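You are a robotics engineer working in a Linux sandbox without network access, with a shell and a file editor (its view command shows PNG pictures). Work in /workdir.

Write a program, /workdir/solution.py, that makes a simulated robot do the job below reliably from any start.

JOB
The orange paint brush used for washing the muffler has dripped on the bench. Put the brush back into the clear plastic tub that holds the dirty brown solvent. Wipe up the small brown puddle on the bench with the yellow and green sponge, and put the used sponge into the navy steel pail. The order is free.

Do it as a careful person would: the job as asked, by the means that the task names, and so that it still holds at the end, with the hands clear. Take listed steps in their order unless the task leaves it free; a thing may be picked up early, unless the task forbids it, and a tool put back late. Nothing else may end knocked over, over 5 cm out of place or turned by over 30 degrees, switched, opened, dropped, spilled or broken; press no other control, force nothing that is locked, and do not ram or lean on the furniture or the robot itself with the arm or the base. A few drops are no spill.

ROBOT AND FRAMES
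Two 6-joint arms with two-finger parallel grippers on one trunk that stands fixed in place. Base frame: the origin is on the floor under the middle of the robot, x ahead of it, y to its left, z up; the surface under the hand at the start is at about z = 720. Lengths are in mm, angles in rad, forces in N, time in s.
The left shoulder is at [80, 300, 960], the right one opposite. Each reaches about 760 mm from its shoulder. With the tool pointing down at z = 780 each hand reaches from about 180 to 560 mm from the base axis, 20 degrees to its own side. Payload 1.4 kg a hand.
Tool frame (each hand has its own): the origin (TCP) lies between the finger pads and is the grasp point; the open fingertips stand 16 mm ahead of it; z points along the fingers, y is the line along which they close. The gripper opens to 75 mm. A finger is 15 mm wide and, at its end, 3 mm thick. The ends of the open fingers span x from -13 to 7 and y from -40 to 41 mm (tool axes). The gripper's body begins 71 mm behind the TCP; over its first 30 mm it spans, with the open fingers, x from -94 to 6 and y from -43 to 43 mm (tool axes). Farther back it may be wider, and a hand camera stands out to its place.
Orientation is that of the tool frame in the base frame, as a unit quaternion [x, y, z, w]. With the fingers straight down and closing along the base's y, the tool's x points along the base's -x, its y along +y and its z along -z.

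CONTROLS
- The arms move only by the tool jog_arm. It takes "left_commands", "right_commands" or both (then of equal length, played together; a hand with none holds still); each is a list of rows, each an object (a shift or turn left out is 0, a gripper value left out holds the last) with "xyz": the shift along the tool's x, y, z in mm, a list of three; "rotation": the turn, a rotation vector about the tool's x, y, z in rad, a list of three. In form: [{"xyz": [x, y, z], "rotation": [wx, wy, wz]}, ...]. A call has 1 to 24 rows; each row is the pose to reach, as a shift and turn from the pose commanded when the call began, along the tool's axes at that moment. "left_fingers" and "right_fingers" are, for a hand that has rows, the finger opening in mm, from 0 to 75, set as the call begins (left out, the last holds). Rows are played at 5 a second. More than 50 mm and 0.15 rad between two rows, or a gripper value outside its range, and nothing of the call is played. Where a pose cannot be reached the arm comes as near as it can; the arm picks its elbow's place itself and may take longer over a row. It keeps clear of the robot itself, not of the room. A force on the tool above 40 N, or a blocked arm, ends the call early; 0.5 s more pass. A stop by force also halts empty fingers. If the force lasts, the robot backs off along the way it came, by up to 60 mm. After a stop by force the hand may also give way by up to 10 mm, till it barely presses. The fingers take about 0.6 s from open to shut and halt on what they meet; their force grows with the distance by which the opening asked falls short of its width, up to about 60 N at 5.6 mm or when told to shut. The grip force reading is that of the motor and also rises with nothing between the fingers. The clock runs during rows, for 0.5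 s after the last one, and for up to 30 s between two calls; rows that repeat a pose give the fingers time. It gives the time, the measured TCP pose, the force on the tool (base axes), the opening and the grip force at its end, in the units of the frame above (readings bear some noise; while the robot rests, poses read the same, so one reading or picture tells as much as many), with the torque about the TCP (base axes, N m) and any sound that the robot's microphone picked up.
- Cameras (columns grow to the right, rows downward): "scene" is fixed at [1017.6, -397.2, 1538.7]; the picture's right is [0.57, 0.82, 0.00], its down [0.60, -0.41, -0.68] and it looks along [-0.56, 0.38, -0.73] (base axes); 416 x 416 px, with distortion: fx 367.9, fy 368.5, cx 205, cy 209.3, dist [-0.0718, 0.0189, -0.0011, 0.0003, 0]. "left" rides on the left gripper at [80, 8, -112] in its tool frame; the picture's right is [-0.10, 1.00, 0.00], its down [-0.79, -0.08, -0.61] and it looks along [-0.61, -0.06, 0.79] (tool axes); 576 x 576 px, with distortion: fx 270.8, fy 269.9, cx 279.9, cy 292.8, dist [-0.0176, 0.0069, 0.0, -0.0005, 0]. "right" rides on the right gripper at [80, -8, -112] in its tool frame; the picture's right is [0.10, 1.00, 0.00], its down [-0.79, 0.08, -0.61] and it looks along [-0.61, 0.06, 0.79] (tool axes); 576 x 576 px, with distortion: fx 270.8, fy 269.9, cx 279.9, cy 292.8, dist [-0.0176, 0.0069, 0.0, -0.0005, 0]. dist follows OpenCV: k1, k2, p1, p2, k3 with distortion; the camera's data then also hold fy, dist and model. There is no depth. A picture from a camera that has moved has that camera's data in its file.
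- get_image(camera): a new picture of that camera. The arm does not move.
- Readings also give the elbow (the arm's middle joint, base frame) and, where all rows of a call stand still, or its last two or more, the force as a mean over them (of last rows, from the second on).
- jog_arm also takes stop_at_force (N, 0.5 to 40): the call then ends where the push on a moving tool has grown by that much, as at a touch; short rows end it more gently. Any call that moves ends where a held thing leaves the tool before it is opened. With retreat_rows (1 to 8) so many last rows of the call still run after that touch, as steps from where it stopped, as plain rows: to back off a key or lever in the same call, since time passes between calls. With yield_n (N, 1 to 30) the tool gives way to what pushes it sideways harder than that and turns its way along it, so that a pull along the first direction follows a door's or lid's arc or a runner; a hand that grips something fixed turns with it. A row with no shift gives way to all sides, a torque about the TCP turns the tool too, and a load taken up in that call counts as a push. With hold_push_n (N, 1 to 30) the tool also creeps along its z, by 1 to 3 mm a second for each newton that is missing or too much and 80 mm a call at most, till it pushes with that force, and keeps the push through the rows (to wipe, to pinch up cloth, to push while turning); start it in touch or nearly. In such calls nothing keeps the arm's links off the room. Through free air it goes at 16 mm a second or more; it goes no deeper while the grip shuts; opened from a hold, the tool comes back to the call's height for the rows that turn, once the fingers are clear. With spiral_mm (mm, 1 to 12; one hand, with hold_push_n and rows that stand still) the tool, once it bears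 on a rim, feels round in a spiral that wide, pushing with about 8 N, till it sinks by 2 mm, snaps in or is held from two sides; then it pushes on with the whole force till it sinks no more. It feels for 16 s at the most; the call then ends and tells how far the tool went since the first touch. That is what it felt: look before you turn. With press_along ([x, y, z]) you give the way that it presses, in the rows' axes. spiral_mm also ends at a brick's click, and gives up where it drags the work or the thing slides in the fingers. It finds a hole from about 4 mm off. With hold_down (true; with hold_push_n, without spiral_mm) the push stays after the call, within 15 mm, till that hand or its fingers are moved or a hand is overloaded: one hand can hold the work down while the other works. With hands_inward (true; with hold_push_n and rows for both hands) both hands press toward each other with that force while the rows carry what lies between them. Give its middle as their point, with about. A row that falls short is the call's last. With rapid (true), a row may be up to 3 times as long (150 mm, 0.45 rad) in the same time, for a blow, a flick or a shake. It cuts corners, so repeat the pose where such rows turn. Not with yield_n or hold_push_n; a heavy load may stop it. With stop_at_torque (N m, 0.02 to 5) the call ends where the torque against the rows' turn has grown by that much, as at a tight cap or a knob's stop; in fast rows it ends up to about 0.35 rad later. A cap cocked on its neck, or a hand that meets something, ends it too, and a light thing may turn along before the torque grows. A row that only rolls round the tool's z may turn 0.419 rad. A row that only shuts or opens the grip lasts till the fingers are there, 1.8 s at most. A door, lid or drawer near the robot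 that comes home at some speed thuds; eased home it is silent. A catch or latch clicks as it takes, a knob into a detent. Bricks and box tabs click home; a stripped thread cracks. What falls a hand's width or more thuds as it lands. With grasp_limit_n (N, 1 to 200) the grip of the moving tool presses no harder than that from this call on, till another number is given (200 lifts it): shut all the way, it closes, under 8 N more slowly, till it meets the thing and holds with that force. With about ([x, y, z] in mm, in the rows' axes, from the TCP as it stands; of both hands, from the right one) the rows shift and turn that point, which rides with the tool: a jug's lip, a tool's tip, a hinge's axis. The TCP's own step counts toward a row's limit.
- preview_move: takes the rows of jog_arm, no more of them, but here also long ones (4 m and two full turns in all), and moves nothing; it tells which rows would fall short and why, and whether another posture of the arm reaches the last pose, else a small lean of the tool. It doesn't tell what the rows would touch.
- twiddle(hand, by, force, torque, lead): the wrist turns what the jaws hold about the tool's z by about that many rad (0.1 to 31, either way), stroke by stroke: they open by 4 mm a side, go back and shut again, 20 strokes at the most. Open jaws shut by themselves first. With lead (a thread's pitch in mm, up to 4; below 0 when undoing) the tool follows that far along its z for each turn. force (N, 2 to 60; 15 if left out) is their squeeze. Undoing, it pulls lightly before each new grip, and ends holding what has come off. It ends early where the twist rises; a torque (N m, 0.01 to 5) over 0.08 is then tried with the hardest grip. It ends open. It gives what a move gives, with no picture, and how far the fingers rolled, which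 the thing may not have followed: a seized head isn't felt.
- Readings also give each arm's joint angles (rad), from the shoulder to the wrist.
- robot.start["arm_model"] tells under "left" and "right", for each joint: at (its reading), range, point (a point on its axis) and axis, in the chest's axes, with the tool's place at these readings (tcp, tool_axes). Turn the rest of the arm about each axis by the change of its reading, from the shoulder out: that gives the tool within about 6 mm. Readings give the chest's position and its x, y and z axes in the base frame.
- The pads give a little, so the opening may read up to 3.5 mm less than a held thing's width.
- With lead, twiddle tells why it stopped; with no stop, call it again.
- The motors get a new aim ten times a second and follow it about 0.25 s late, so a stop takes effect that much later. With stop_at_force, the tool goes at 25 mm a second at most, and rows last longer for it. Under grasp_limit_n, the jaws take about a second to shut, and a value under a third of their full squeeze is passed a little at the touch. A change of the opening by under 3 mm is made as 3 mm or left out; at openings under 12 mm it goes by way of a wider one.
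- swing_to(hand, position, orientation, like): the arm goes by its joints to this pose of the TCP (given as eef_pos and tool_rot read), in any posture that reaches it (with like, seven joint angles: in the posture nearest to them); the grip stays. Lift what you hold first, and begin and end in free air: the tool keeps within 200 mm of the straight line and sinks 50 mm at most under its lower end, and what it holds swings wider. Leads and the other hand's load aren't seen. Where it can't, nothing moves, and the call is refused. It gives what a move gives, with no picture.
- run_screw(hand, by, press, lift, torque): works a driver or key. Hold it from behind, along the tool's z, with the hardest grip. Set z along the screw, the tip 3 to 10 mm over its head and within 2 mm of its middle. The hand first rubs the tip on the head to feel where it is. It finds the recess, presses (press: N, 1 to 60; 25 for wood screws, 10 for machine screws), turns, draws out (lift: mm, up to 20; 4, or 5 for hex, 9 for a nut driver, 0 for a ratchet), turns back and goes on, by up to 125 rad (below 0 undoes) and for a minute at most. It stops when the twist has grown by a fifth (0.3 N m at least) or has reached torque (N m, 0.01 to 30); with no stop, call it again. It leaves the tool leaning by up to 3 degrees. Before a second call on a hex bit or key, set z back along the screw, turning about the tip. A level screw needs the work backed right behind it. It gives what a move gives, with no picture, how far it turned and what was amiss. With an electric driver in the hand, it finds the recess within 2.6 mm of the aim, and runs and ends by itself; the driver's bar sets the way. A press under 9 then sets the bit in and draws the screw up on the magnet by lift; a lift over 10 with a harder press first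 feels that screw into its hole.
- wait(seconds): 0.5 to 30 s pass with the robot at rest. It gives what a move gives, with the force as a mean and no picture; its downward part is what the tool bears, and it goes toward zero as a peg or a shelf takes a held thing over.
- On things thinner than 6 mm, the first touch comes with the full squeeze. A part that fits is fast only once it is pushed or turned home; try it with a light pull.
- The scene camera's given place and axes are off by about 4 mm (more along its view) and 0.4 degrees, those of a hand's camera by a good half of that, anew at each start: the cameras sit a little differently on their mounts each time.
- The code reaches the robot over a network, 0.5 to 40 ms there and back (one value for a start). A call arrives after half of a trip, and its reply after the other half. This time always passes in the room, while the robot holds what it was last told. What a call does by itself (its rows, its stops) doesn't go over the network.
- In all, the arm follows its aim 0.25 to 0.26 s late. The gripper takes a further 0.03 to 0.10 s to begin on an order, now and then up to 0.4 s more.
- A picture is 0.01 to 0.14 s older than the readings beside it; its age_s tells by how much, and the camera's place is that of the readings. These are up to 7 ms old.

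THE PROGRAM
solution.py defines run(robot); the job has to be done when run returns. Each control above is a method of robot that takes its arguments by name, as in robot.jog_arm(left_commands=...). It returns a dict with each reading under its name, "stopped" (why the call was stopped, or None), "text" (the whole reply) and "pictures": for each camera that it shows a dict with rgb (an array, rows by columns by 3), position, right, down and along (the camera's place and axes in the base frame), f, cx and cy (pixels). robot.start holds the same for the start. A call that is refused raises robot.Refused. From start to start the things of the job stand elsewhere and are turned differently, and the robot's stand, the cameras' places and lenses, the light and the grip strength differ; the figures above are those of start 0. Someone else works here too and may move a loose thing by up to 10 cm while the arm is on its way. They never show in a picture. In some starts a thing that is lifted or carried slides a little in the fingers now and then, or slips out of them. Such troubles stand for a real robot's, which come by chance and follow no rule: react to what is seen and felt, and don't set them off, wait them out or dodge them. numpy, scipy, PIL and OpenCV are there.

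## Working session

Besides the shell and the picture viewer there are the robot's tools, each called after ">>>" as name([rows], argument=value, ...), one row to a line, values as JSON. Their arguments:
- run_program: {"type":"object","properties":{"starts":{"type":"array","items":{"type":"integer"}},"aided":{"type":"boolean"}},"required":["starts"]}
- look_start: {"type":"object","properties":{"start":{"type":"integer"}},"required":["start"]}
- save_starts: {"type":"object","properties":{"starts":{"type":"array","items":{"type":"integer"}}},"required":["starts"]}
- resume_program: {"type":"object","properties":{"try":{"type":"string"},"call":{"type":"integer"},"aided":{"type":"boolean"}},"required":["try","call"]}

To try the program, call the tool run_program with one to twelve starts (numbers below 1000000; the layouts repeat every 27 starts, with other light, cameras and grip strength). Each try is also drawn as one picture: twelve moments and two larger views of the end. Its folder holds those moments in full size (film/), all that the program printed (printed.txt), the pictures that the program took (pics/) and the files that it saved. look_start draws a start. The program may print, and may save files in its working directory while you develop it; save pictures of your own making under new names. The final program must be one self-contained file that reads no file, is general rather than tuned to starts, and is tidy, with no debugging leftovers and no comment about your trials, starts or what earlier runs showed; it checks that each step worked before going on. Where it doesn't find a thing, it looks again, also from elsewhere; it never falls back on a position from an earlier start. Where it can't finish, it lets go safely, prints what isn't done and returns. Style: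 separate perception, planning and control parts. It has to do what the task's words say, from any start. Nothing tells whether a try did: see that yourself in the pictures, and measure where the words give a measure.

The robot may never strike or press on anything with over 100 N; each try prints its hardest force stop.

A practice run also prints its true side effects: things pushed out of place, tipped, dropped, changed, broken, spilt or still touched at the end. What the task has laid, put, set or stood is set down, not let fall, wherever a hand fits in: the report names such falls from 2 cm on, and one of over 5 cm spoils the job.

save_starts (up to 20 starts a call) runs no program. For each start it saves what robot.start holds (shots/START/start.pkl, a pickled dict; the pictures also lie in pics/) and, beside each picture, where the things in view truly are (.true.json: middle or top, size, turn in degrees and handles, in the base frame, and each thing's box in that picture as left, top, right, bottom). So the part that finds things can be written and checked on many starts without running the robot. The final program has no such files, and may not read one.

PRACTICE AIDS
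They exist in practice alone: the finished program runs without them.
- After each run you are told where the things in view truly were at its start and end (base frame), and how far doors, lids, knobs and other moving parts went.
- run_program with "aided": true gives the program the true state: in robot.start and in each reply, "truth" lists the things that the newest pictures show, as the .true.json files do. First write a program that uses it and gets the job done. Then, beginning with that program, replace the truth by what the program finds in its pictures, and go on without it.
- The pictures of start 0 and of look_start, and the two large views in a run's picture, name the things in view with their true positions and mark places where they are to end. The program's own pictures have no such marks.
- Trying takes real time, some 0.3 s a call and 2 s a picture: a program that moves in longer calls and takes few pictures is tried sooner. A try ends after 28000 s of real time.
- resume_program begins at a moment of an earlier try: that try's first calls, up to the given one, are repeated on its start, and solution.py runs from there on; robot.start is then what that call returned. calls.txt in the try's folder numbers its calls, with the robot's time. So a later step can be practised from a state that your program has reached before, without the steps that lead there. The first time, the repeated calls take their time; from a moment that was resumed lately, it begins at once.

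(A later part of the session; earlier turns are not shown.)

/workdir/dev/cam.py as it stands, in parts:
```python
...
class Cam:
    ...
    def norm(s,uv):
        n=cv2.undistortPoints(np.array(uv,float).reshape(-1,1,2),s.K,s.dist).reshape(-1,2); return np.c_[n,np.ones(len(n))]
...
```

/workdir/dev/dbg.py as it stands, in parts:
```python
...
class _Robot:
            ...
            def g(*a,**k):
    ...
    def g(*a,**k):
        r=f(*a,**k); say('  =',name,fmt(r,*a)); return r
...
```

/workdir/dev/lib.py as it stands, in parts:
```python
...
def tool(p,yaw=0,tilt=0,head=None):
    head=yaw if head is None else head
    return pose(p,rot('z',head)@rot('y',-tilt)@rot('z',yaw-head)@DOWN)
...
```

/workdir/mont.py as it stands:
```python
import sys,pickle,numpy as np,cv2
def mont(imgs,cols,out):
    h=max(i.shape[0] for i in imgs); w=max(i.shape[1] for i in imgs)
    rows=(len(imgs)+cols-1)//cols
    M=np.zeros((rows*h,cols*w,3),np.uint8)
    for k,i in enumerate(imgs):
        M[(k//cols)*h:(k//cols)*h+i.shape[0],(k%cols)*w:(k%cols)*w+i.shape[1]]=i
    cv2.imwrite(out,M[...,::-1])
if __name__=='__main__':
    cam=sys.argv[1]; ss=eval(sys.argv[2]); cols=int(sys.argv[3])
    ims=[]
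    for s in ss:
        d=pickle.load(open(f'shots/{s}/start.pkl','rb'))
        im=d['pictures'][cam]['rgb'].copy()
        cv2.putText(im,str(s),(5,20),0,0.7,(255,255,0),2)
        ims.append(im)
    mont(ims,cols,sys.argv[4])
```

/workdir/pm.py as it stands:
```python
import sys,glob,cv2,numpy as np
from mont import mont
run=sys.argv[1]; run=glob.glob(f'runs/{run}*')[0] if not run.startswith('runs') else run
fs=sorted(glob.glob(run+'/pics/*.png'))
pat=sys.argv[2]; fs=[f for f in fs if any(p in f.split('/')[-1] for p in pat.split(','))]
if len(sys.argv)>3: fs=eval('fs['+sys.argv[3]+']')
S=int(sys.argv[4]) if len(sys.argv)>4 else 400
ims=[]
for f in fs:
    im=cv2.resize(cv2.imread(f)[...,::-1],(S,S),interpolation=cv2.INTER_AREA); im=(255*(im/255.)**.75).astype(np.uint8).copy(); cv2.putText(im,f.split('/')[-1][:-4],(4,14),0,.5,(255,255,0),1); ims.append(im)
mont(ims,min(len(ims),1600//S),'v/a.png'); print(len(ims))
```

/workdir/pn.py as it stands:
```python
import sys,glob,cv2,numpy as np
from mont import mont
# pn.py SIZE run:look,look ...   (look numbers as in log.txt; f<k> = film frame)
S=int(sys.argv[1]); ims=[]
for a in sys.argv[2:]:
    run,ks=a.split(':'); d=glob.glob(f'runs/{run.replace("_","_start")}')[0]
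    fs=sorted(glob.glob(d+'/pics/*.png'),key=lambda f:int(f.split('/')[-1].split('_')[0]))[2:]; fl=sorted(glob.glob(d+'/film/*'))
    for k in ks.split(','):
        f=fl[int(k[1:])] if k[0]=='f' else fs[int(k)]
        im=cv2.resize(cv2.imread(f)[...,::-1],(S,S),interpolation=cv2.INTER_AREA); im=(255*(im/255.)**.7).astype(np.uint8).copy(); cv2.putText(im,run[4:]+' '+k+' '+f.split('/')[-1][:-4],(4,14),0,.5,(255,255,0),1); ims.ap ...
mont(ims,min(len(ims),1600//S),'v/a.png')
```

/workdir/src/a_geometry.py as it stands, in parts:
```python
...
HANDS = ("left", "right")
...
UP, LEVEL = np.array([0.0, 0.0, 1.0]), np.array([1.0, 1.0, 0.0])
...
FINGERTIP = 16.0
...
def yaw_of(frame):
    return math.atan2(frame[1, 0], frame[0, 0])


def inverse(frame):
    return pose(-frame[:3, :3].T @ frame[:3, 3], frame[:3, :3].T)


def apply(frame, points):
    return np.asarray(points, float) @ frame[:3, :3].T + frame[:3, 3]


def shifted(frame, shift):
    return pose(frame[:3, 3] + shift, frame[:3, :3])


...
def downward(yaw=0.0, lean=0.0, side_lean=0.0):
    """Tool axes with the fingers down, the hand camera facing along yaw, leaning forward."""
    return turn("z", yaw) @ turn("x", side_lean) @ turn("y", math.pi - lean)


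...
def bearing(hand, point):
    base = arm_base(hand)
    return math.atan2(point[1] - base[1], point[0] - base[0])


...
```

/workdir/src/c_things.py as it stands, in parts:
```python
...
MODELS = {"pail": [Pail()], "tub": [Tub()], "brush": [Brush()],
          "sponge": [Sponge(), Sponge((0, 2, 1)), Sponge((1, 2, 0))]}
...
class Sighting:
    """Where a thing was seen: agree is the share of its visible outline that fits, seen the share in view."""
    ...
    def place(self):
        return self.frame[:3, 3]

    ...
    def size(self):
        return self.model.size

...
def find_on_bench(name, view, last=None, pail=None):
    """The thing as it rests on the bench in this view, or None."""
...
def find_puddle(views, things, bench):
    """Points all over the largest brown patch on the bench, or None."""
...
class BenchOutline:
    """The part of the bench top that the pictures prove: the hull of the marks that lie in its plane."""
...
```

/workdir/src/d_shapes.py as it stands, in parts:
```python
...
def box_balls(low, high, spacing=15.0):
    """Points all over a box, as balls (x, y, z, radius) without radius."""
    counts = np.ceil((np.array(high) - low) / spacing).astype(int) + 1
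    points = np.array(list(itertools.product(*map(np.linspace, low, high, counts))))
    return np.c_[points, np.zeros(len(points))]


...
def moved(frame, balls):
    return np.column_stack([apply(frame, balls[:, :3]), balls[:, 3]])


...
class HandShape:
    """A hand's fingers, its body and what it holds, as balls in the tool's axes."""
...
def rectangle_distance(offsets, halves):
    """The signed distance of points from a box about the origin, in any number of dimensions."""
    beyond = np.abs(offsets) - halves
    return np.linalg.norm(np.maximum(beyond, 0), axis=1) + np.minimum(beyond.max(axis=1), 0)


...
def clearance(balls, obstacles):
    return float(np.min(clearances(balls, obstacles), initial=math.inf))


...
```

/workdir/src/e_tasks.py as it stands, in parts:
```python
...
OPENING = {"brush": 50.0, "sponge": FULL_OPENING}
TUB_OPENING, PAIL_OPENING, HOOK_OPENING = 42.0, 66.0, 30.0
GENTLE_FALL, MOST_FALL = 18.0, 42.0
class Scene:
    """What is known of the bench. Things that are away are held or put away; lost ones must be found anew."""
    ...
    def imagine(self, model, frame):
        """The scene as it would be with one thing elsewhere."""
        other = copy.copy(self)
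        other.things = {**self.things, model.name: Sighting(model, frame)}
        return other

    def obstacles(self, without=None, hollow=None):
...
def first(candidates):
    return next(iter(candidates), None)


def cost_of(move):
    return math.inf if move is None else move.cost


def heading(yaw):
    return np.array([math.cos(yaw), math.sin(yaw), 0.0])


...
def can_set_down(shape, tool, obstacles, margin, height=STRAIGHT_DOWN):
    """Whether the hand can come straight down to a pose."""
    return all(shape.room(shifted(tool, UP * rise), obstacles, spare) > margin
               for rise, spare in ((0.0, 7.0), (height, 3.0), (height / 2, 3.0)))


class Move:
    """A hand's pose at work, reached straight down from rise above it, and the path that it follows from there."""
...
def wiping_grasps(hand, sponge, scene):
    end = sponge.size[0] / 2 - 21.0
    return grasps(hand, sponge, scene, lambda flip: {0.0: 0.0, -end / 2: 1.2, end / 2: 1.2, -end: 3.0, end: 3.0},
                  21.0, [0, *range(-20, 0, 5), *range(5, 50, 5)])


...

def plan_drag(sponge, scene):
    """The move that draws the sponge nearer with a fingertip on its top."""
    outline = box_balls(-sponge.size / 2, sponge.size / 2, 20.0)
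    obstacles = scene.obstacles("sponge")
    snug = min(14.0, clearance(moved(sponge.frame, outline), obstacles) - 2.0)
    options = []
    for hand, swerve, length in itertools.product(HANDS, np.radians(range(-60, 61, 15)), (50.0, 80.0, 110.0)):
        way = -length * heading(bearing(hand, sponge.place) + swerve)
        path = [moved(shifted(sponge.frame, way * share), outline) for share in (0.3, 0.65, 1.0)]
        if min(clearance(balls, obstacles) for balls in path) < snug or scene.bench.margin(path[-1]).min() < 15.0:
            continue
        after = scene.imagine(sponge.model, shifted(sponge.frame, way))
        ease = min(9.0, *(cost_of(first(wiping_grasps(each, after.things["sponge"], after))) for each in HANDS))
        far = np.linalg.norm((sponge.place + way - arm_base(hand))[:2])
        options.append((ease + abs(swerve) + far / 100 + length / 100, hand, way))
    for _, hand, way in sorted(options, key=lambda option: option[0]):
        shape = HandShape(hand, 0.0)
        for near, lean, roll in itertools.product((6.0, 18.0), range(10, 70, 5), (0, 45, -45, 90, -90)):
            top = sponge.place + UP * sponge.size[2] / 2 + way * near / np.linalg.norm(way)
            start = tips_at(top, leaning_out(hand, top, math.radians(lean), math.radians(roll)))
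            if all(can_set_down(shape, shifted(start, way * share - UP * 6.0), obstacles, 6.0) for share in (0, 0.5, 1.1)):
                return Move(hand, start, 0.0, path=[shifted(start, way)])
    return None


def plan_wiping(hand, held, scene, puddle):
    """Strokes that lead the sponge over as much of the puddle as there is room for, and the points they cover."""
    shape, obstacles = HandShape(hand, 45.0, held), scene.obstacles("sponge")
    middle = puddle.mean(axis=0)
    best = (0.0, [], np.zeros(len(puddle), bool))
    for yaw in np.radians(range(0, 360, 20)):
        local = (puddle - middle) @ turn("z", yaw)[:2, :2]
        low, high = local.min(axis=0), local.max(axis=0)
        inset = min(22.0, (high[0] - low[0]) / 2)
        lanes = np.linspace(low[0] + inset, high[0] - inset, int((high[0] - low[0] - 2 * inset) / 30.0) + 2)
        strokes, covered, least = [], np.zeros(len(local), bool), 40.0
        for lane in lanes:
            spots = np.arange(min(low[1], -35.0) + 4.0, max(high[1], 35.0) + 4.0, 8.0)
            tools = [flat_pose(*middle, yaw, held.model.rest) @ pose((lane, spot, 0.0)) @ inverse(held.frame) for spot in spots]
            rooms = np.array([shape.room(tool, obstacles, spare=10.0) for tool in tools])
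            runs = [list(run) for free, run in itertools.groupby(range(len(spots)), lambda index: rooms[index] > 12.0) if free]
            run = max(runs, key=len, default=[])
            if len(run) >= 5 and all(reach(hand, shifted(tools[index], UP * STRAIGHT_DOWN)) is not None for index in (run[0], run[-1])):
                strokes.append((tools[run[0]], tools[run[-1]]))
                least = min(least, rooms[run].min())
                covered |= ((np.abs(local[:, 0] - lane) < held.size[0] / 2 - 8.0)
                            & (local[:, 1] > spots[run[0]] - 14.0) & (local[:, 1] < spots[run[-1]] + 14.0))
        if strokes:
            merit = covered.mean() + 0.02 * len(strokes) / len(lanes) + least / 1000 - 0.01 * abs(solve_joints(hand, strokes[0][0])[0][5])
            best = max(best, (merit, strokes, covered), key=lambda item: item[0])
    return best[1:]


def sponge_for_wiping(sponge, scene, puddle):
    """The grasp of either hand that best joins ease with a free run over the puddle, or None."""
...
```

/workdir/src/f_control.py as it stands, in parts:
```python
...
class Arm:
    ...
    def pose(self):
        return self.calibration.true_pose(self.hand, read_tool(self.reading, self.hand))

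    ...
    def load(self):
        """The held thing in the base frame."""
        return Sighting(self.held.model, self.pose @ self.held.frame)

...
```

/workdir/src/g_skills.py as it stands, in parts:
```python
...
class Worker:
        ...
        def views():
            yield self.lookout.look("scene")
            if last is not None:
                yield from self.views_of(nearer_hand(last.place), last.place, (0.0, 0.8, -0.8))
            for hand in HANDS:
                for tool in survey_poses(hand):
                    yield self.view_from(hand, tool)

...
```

View /workdir/v/a.png

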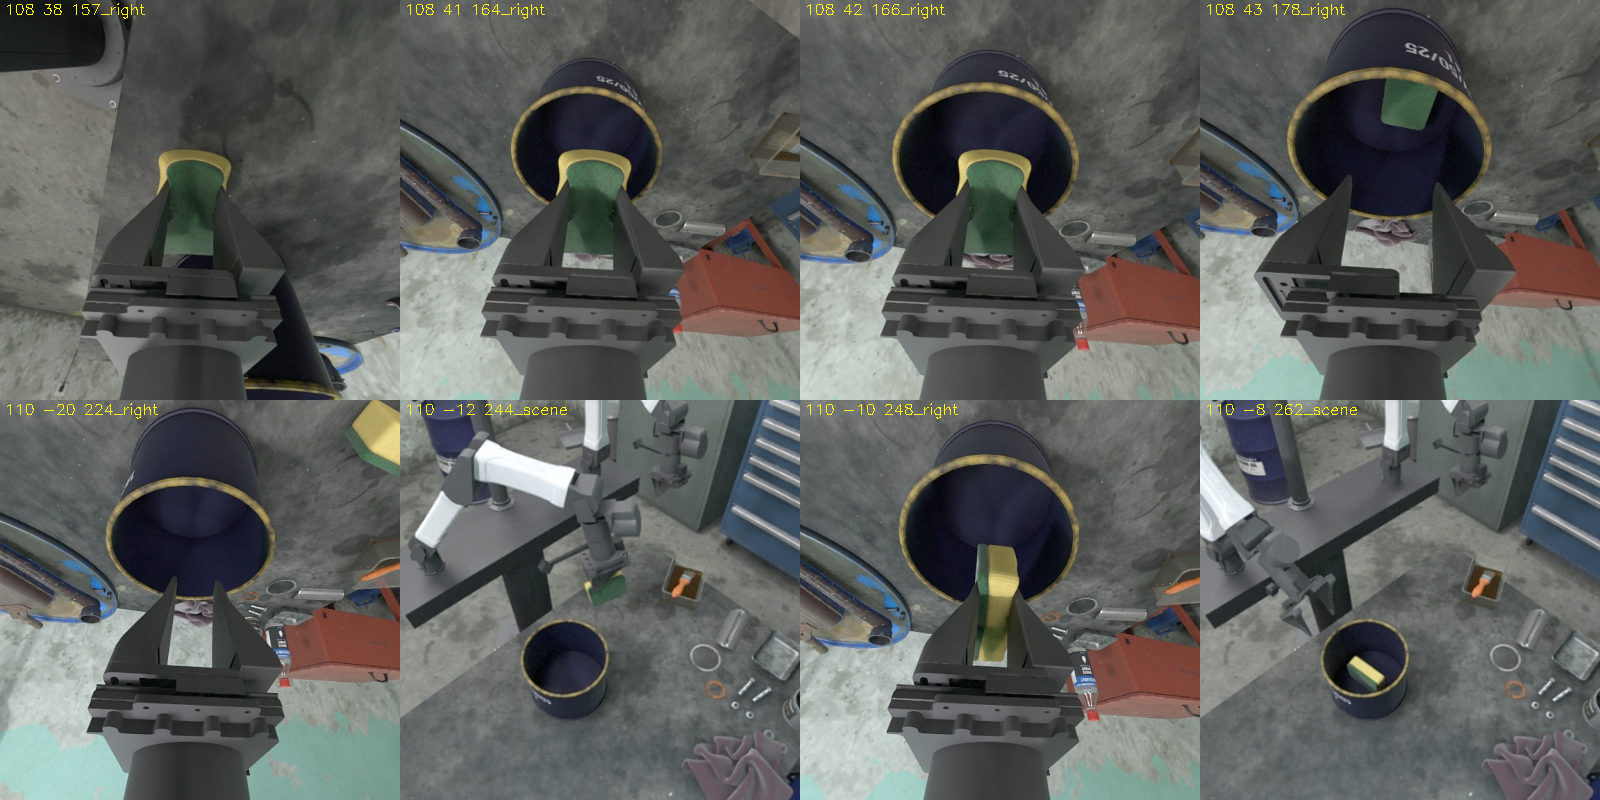

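```bash
cd /workdir && sed -n '/>> drag_sponge/,/>> wipe t/p' runs/017_start110/log.txt | grep -v 'travel>swing' | sed 's/ R[0-9.\/]* / /' | cut -c1-190; grep -n "open_to\|opening\|fingers" runs/017_start108/calls.txt | tail -3 | cut -c1-200; sed -n '143,150p' runs/017_start108/calls.txt | cut -c1-150
```

```text
>> drag_sponge t102
  plan sponge ('right', array([642.3,  -6.6, 761.2]), 'lean 45', 'cost 0.0') 0.7s
    r t108.6 close_in>close_in>open_to>fingers n3 pos [ 320.1 -338.5  923.2] err [ 1.1  0.5 -1.2] F [1.3, 0.2, -0.3] w 0.0 g 36.3  
  LOOK 25 scene pail [ 632.4 -187.5  720. ] y110 a1.00 s1.00 e3.6 | sponge [658.    3.2 736. ] y145 a0.94 s1.00 e4.8
  LOOK 26 right sponge [661.4   2.9 736. ] y145 a0.99 s1.00 e1.8
  LOOK 27 right sponge [661.9   3.5 736. ] y145 a0.94 s1.00 e2.1
    r t118.3 __enter__>lowered>follow>slide n5 pos [643.9  -2.2 778.7] err [ 2.9  0.2 10.5] F [-0.3, -0.6, 2.0] w 0.0 g 36.1  
    r t120.1 __enter__>lowered>follow>slide n6 pos [651.1   0.9 755.9] err [10.   4.7 26.8] F [-7.4, -3.6, 6.1] w 0.0 g 36.1  
    r t123.0 drag_sponge>haul>nudge>slide n12 pos [545.7 -24.6 733.2] err [9.5 0.4 4. ] F [5.1, 2.5, -1.5] w 0.0 g 36.3  
    r t124.0 drag_sponge>haul>nudge>slide n2 pos [536.5 -25.9 733.4] err [9.5 1.2 4.2] F [4.2, 1.7, -2.4] w 0.0 g 36.5  
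    r t126.3 __exit__>lowered>nudge>slide n9 pos [524.4 -31.2 794. ] err [-2.6 -4.1 -8.9] F [0.4, -0.6, -1.6] w 0.0 g 36.4  
    r t127.7 g>drag_sponge>rise>slide n4 pos [524.6 -30.2 839.6] err [-2.4 -3.1 -8.3] F [3.9, 1.3, -3.2] w 0.0 g 35.9  
  LOOK 28 right 
<< wipe_puddle False
>> wipe_puddle t128
  LOOK 29 scene pail [ 636.8 -186.9  720. ] y152 a0.99 s1.00 e3.7 | tub [535.1 262.  720. ] y119 a0.77 s1.00 e7.2
  LOOK 30 scene pail [ 636.8 -187.   720. ] y153 a0.99 s1.00 e3.6 | tub [533.9 261.1 720. ] y117 a0.92 s1.00 e7.2
  LOOK 31 scene pail [ 636.8 -186.9  720. ] y153 a0.99 s1.00 e3.6 | tub [534.4 261.3 720. ] y118 a0.92 s1.00 e7.0
  LOOK 32 right pail [ 637.8 -185.5  720. ] y155 a0.99 s0.44 e3.0 | sponge [628.5 -24.3 750. ] y111 a0.84 s0.89 e2.9
>> drag_sponge t132
  plan sponge ('left', array([614.9, -20. , 793.9]), 'lean 30', 'cost 0.0') 0.6s
    l t139.1 close_in>close_in>open_to>fingers n3 pos [321.6 342.2 925.6] err [-0.1  0.1 -1.3] F [1.3, -0.5, -0.6] w 0.0 g 38.1  
  LOOK 33 scene pail [ 636.8 -186.7  720. ] y113 a0.99 s1.00 e3.6
  LOOK 34 left pail [ 638.1 -185.6  720. ] y113 a0.99 s0.40 e2.4 | sponge [628.2 -22.6 750. ] y110 a0.91 s1.00 e2.1
  LOOK 35 left pail [ 637.5 -185.5  720. ] y113 a0.99 s0.27 e2.6 | sponge [628.2 -22.8 750. ] y111 a0.86 s0.90 e2.0
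    l t148.1 __enter__>lowered>follow>slide n4 pos [615.5 -18.5 810.6] err [1.9 0.7 5. ] F [1.5, 0.5, 1.7] w 0.0 g 37.9  
    l t150.0 __enter__>lowered>follow>slide n7 pos [622.8 -23.  791.9] err [10.2 -3.8 27. ] F [-2.4, 1.6, 4.3] w 0.0 g 37.7  
    l t153.0 drag_sponge>haul>nudge>slide n12 pos [514.3  33.9 757.9] err [-4.5 -1.8 -7. ] F [3.8, -2.5, -1.8] w 0.0 g 37.9  
    l t155.3 __exit__>lowered>nudge>slide n9 pos [514.9  35.1 826.1] err [-3.9 -0.5 -9.3] F [-0.2, 0.0, -1.8] w 0.0 g 37.3  
    l t156.7 g>drag_sponge>rise>slide n4 pos [516.2  35.3 872.8] err [-2.6 -0.4 -7.6] F [0.1, -0.8, -2.0] w 0.0 g 37.3  
  LOOK 36 left pail [ 637.3 -185.   720. ] y114 a0.99 s0.34 e3.4 | tub [534.5 262.6 720. ] y115 a0.82 s0.48 e4.2 | sponge [615.  -13.8 736. ] y62 a0.97 s1.00 e2.5
<< wipe_puddle False
>> wipe_puddle t157
>> drag_sponge t157
  plan sponge ('left', array([602.4, -10.1, 766.5]), 'lean 25', 'cost 0.0') 0.5s
  LOOK 37 scene pail [ 637.  -186.5  720. ] y117 a0.98 s1.00 e3.7
  LOOK 38 left pail [ 637. -185.  720.] y117 a1.00 s0.29 e2.6 | sponge [615.5 -14.2 736. ] y63 a0.96 s0.94 e1.8
  LOOK 39 left sponge [615.2 -14.  736. ] y63 a0.98 s0.79 e1.6
    l t164.8 __enter__>lowered>follow>slide n4 pos [604.7 -11.  784.5] err [0.9 0.7 7.9] F [-1.2, 1.2, 0.9] w 0.0 g 38.0  
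    l t166.8 __enter__>lowered>follow>slide n7 pos [610.2 -15.3 760.8] err [ 8.6 -4.1 26.1] F [-1.0, 1.4, 5.6] w 0.0 g 37.6  
    l t169.7 drag_sponge>haul>nudge>slide n12 pos [509.2  37.8 735. ] err [ 3.4 -4.   0.4] F [2.7, -1.9, -1.7] w 0.0 g 37.7  
    l t172.1 __exit__>lowered>nudge>slide n9 pos [500.4  41.8 799.4] err [-5.4  0.1 -9.2] F [-0.2, 0.2, -1.7] w 0.0 g 37.6  
    l t173.4 g>drag_sponge>rise>slide n4 pos [501.6  42.  844.7] err [-4.2  0.2 -8.8] F [0.1, -0.3, -2.4] w 0.0 g 37.7  
  LOOK 40 left sponge [550.2  18.1 750. ] y60 a0.92 s0.85 e2.2
<< wipe_puddle False
>> wipe_puddle t173
>> take sponge t173
  plan sponge ('right', array([545.4,   9.9, 772.2]), 'lean 25', 'cost 2.5') 0.1s
    r t179.1 close_in>close_in>open_to>fingers n3 pos [ 320.9 -339.3  922.9] err [ 0.9  0.5 -2. ] F [-0.9, -0.4, -0.4] w 74.8 g 0.0  
  LOOK 41 scene pail [ 637.1 -185.9  720. ] y116 a1.00 s1.00 e3.7 | tub [534.1 261.5 720. ] y117 a0.94 s1.00 e7.3 | sponge [545.6  22.6 750. ] y-122 a0.96 s1.00 e5.3
  LOOK 42 right sponge [549.8  20.5 750. ] y57 a0.97 s1.00 e2.0
  LOOK 43 right sponge [550.   20.9 750. ] y57 a0.97 s1.00 e1.8
    r t188.6 __enter__>lowered>follow>slide n5 pos [546.8  13.7 789.9] err [ 3.3  2.2 10.6] F [-0.1, -0.2, 1.0] w 74.8 g 0.0  
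    r t189.8 __enter__>lowered>follow>slide n3 pos [543.9  11.4 773.1] err [2.3 0.6 8.8] F [-4.3, -3.0, 1.2] w 74.8 g 0.0  
    r t194.3 wipe_puddle>g>take>fingers n3 pos [543.5  11.4 769.2] err [1.9 0.6 5. ] F [-2.5, -1.8, 1.1] w 23.8 g 6.5  
    r t196.1 __exit__>lowered>nudge>slide n6 pos [539.6   8.6 801.8] err [ -1.9  -2.1 -12.4] F [-6.6, -4.4, -1.6] w 21.1 g 7.6  
  LOOK 44 right 
      held sponge [-2.2 -0.  22.3] pitch 25.5 load [545.5  18.1 782.2] truth {}
<< wipe_puddle False
>> wipe_puddle t196
>> wipe t196
143 223.9 s jog_arm
144 225.8 s jog_arm
145 227.7 s jog_arm
146 229.0 s jog_arm
147 233.8 s jog_arm
148 235.1 s jog_arm
149 236.2 s jog_arm
150 236.2 s get_image
```

```bash
cd /workdir && grep -E '^>>|EXC|=|plan' runs/017_start116/log.txt | sed 's/array//g' | tr '\n' ';' | cut -c1-3500; python pn.py 400 017_110:22,23,24,25,26,27,28,29,30,31,32,33
```

```text
>> survey t0;  = find_puddle (1707, ([477.9,  23.8]), ([ 88., 100.]));>> return_brush t23;>> take brush t23;  plan brush ('right', ([ 392.8, -208.1,  737. ]), 'lean 0', 'cost 0.0') 0.0s;>> lay t42;>> return_brush t66;>> take brush t66;  plan brush ('left', ([398.3,  11.9, 737. ]), 'lean 0', 'cost 0.0') 0.0s;>> lean_brush t88;  plan tub ('left', ([396.4, 214.5, 782.5]), 'lean 20', 'cost 0.0') 0.0s;>> return_brush t104;  = find_anyhow ('[405.3 204.3 761. ] y-54 a0.99 s1.00 e2.7', 'pitch -19', None);>> wipe_puddle t111;>> take sponge t111;  plan sponge ('left', ([583.7,  56.1, 750.3]), 'lean 12', 'cost 4.0') 0.1s;>> wipe_puddle t130;>> wipe t130;>> lay t175;>> wipe_puddle t189;  = puddle_remains 133;>> take sponge t198;  plan sponge ('left', ([340.8, -21.9, 747.2]), 'lean 5', 'cost 0.5') 0.3s;>> wipe_puddle t213;>> wipe t213;>> lay t250;>> wipe_puddle t271;  = puddle_remains 0;>> bin_sponge t281;>> move_pail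 t281;  plan pail ('right', ([ 522.1, -205.6,  855.2]), 'lean 25', 'cost 0.0') 0.0s;>> bin_sponge t304;>> take sponge t304;  plan sponge ('right', ([382.4, -56. , 751. ]), 'lean 0', 'cost 0.0') 0.1s;>> bin_sponge t323;>> lower_sponge t323;  plan pail ('right', ([ 492.2, -208.9,  922.7]), 'lean 9', 'cost 8.8') 0.1s;>> bin_sponge t352;  = sponge_in_pail True;>> restore_pail t354;>> move_pail t354;  plan pail ('right', ([ 406.6, -229.3,  803. ]), 'lean 50', 'cost 0.0') 0.0s;>> restore_pail t373;>> clear_hands t373;
```

View /workdir/v/a.png

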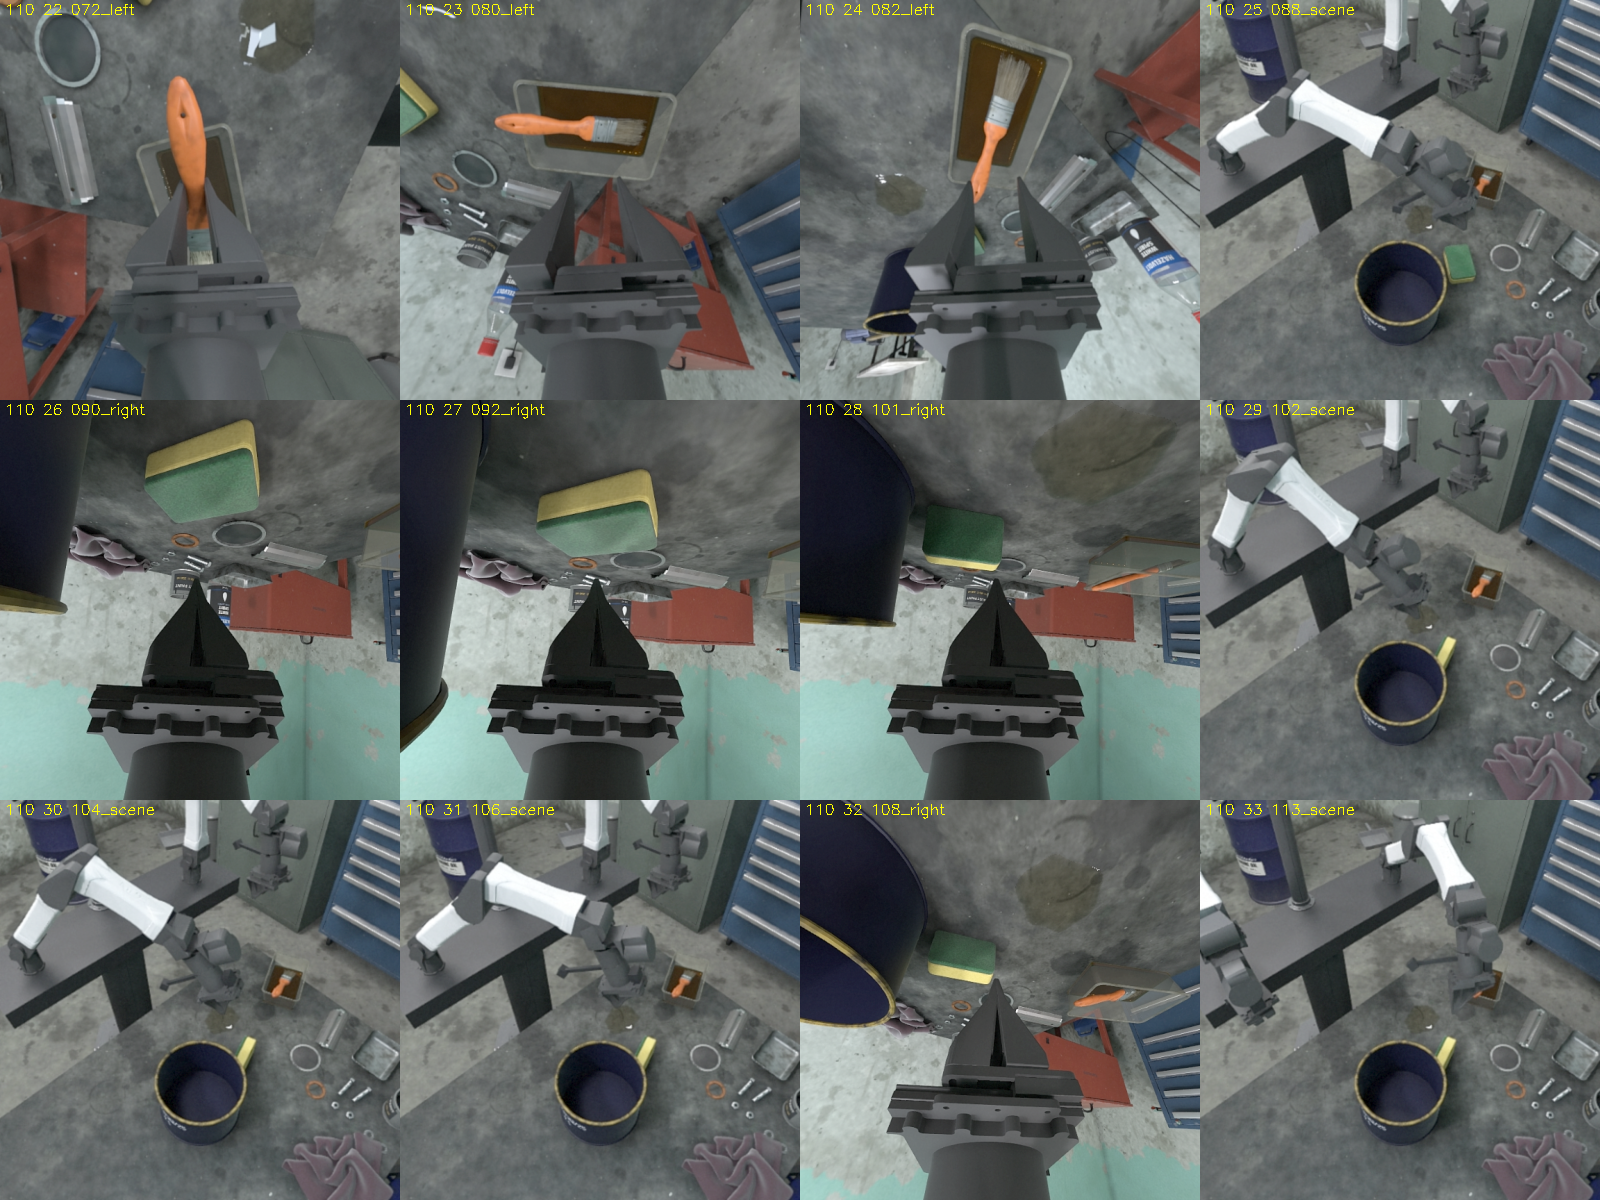

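```bash
cd /workdir && python - <<'E'
p='src/e_tasks.py'; s=open(p).read()
old=s[s.index('    for _, hand, way in sorted(options, key=lambda option: option[0]):\n        shape = HandShape(hand, 0.0)'):s.index('def plan_wiping')]
s=s.replace(old,'''    moves = (drag_move(hand, sponge, way, obstacles) for _, hand, way in sorted(options, key=lambda option: option[0]))
    return first(filter(None, moves))


''')
s=s.replace('''def plan_drag(sponge, scene):
    """The move that draws the sponge nearer with a fingertip on its top."""''','''def drag_move(hand, sponge, way, obstacles):
    """Both fingertips on the sponge's top, so far back that friction on the bench does not tip it over."""
    shape, along = HandShape(hand, DRAG_OPENING), way / np.linalg.norm(way)
    top = sponge.place + UP * sponge.size[2] / 2

    def inside(points):
        return -rectangle_distance(apply(inverse(sponge.frame), points)[:, :2], sponge.size[:2] / 2).max()

    for lean, back, turned in itertools.product(range(10, 70, 5), (20.0, 14.0, 26.0), (0, 10, -10, 20, -20)):
        axes = downward(bearing(hand, top) + math.radians(turned), math.radians(lean))
        start = pose(top - along * back - axes @ (-11.0, 0.0, FINGERTIP), axes)
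        tips = apply(start, [(-11.0, side * (DRAG_OPENING / 2 + 2.0), FINGERTIP) for side in (1, -1)])
        if inside(tips) > 6.0 and inside([top + along * (1.3 * sponge.size[2] - back)]) > 4.0 and all(
                can_set_down(shape, shifted(start, way * share - UP * 6.0), obstacles, 6.0) for share in (0, 0.5, 1.1)):
            return Move(hand, start, DRAG_OPENING, path=[shifted(start, way)])
    return None


def plan_drag(sponge, scene):
    """The move that draws the sponge to where it is easier to grasp."""''')
s=s.replace("TUB_OPENING, PAIL_OPENING, HOOK_OPENING = 42.0, 66.0, 30.0","TUB_OPENING, PAIL_OPENING, HOOK_OPENING, DRAG_OPENING = 42.0, 66.0, 30.0, 24.0")
open(p,'w').write(s)
E
cat > dev/scenes.py <<'E'
import sys; sys.path.insert(0,'/workdir/dev'); from data import *; exec(load('abcde'))
np.set_printoptions(precision=0,suppress=True,linewidth=200)
import os
def scene_of(s):
    f=f'/workdir/dev/sc{s}.pkl'
    if not os.path.exists(f):
        V,D=views(s,globals())
        class C: pass
        C.views=[V[i] for i in D['cal']]; C.pairs=D['pairs']
        W=[v for v in V if v.tag in('scene','homeL','homeR','l0','l1','l2','r0','r1','r2')]
        T={n:min([f for f in [find_on_bench(n,v) for v in W] if f],key=lambda f:f.error) for n in MODELS}
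        B=BenchOutline(C); pickle.dump(({n:t.frame for n,t in T.items()},B.sides,find_puddle(W,list(T.values()),B)),open(f,'wb'))
    T,sides,pud=pickle.load(open(f,'rb')); S=Scene(); S.things={n:Sighting(MODELS[n][0],t) for n,t in T.items()}
    S.bench=BenchOutline.__new__(BenchOutline); S.bench.sides=sides; S.puddle=pud; return S
E
cat > dev/tdrag.py <<'E'
exec(open('/workdir/dev/scenes.py').read())
for s in range(108,135):
    S=scene_of(s); del S.things['brush']; Sp=S.things['sponge']
    G=[first(wiping_grasps(h,Sp,S)) for h in HANDS]; g=sponge_for_wiping(Sp,S,S.puddle)
    out=[s,Sp.place[:2],round(np.degrees(yaw_of(Sp.frame))),['%.1f'%cost_of(x) for x in G]]
    if g: out+=[g.hand,'%.1f'%g.cost,'cover %.2f'%plan_wiping(g.hand,g.held,S,S.puddle)[1].mean()]
    if cost_of(g)>4:
        t=time.time(); m=plan_drag(Sp,S)
        if m:
            way=m.path[0][:3,3]-m.tool[:3,3]; S2=S.imagine(Sp.model,shifted(Sp.frame,way))
            out+=['drag',m.hand,way[:2],'lean %.0f'%np.degrees(np.arccos(-m.tool[2,2])),'then %.1f'%cost_of(sponge_for_wiping(S2.things['sponge'],S2,S.puddle)),'%.1fs'%(time.time()-t)]
        else: out.append('NO DRAG')
    print(*out,flush=True)
E
OMP_NUM_THREADS=1 python dev/tdrag.py
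```

```text
108 [612. 162.] 88 ['4.0', 'inf'] left 4.0 cover 0.98
109 [567.  47.] 90 ['1.5', 'inf'] left 1.5 cover 1.00
110 [662.  -1.] 145 ['4.5', 'inf'] left 4.5 cover 1.00 drag right [-108.  -22.] lean 45 then 1.5 0.8s
111 [657.  66.] 11 ['4.0', '9.5'] left 4.0 cover 1.00
112 [687.  71.] 114 ['9.7', 'inf'] left 9.7 cover 1.00 drag left [-110.   10.] lean 50 then 2.0 1.8s
113 [625.  49.] 124 ['3.5', 'inf'] left 3.5 cover 1.00
114 [607. 157.] 75 ['4.0', 'inf'] left 4.0 cover 1.00
115 [578.  56.] 175 ['2.0', '4.0'] left 2.0 cover 1.00
116 [590.  59.] 79 ['4.0', '11.0'] left 4.0 cover 0.95
117 [615.  65.] 36 ['4.0', '4.5'] left 4.0 cover 0.98
118 [674. 198.] 78 ['inf', 'inf'] drag left [-18.  47.] lean 35 then inf 1.3s
119 [579.  84.] 176 ['2.0', '6.0'] left 2.0 cover 0.98
120 [533. 215.] 103 ['0.0', 'inf'] left 0.0 cover 1.00
121 [615. 125.] 109 ['4.2', 'inf'] left 4.2 cover 1.00 drag left [-37. -34.] lean 25 then 2.0 0.5s
122 [645. 105.] 68 ['inf', 'inf'] drag left [-104.   35.] lean 35 then 0.0 0.7s
123 [623. 133.] 95 ['4.0', 'inf'] left 4.0 cover 0.68
124 [548. 137.] 152 ['1.0', 'inf'] left 1.0 cover 1.00
125 [582. 142.] 76 ['2.0', '9.7'] left 2.0 cover 1.00
126 [579. 117.] 114 ['2.0', 'inf'] left 2.0 cover 1.00
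127 [620.  69.] 142 ['3.7', 'inf'] left 3.7 cover 1.00
128 [588.  72.] 132 ['2.5', 'inf'] left 2.5 cover 1.00
129 [623.   3.] 76 ['inf', '6.5'] right 6.5 cover 1.00 drag left [-97.  51.] lean 40 then 0.5 0.8s
130 [621. 267.] 179 ['2.0', 'inf'] left 2.0 cover 0.90
131 [674.   9.] 101 ['inf', 'inf'] drag left [-108.   20.] lean 50 then 3.0 1.7s
132 [557. 116.] 53 ['0.0', '4.0'] left 0.0 cover 0.98
133 [615. 132.] 147 ['2.5', 'inf'] left 2.5 cover 1.00
134 [609. 217.] 102 ['1.5', 'inf'] left 1.5 cover 1.00
```

```bash
cd /workdir && cat > dev/t118.py <<'E'
exec(open('/workdir/dev/scenes.py').read())
S=scene_of(118); del S.things['brush']; Sp=S.things['sponge']
for n,t in S.things.items(): print(n,t.place,np.degrees(yaw_of(t.frame)))
outline = box_balls(-Sp.size / 2, Sp.size / 2, 20.0); obs=S.obstacles('sponge')
for hand, swerve, length in itertools.product(HANDS, np.radians(range(-75, 76, 15)), (80.0, 110.0,140)):
    way = -length * heading(bearing(hand, Sp.place) + swerve)
    c=min(clearance(moved(shifted(Sp.frame, way * share), outline),obs) for share in (0.3, 0.65, 1.0))
    if c<5: continue
    A=S.imagine(Sp.model,shifted(Sp.frame,way)); m=drag_move(hand,Sp,way,obs)
    print(hand,round(np.degrees(swerve)),way[:2],'%.0f'%c,[cost_of(first(wiping_grasps(h,A.things['sponge'],A))) for h in HANDS],m and round(np.degrees(np.arccos(-m.tool[2,2]))))
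E
OMP_NUM_THREADS=1 python dev/t118.py; python pm.py 011_start118 left 0:6 400 || python pm.py 012_start118 left 0:6 400
```

```text
pail [ 742. -135.  720.] 11.479094572336713
tub [489. 198. 720.] 103.88384930956556
sponge [674. 198. 736.] 78.30967767481235
left -75 [-8. 80.] 81 [inf, inf] 30
left -75 [-11. 109.] 82 [inf, inf] 30
left -75 [-14. 139.] 84 [7.5, inf] 30
left -60 [-28.  75.] 68 [4.0, inf] 35
left -60 [-39. 103.] 65 [4.0, inf] 35
left -60 [-49. 131.] 61 [2.5, inf] 35
left -45 [-47.  65.] 48 [4.0, inf] None
left -45 [-64.  89.] 37 [2.5, inf] 35
left -45 [-82. 114.] 26 [1.5, inf] 35
left -30 [-62.  51.] 30 [3.0, inf] None
left -30 [-85.  70.] 12 [3.7, inf] None
left -15 [-73.  33.] 15 [3.2, inf] None
left 45 [-65. -47.] 11 [inf, inf] None
left 60 [-51. -62.] 27 [inf, inf] None
left 60 [-70. -85.] 13 [inf, 11.5] None
left 75 [-33. -73.] 46 [inf, inf] 30
left 75 [ -45. -100.] 40 [inf, inf] 30
left 75 [ -58. -127.] 33 [inf, 8.5] 30
right -75 [-65.  47.] 26 [2.5, inf] None
right -75 [-89.  65.] 7 [5.5, inf] None
right -60 [-75.  29.] 12 [3.7, inf] None
right 0 [-62. -50.] 13 [inf, inf] None
right 15 [-47. -65.] 32 [inf, inf] None
right 15 [-65. -89.] 18 [inf, 11.5] None
right 15 [ -82. -113.] 10 [5.7, 7.7] None
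right 30 [-29. -75.] 51 [inf, inf] None
right 30 [ -39. -103.] 46 [inf, inf] None
right 30 [ -50. -131.] 41 [inf, 9.7] None
right 45 [ -8. -80.] 69 [inf, inf] None
right 45 [ -11. -109.] 68 [inf, inf] None
right 45 [ -14. -139.] 59 [inf, inf] None
right 60 [ 13. -79.] 76 [inf, inf] None
right 60 [  17. -109.] 77 [inf, inf] None
right 60 [  22. -138.] 50 [inf, inf] None
right 75 [ 33. -73.] 82 [inf, inf] None
right 75 [  45. -100.] 85 [inf, inf] None
right 75 [  57. -128.] 58 [inf, inf] None
6Traceback (most recent call last):
  File "/workdir/pm.py", line 3, in <module>
    run=sys.argv[1]; run=glob.glob(f'runs/{run}*')[0] if not run.startswith('runs') else run
                         ~~~~~~~~~~~~~~~~~~~~~~~~~^^^
IndexError: list index out of range
```

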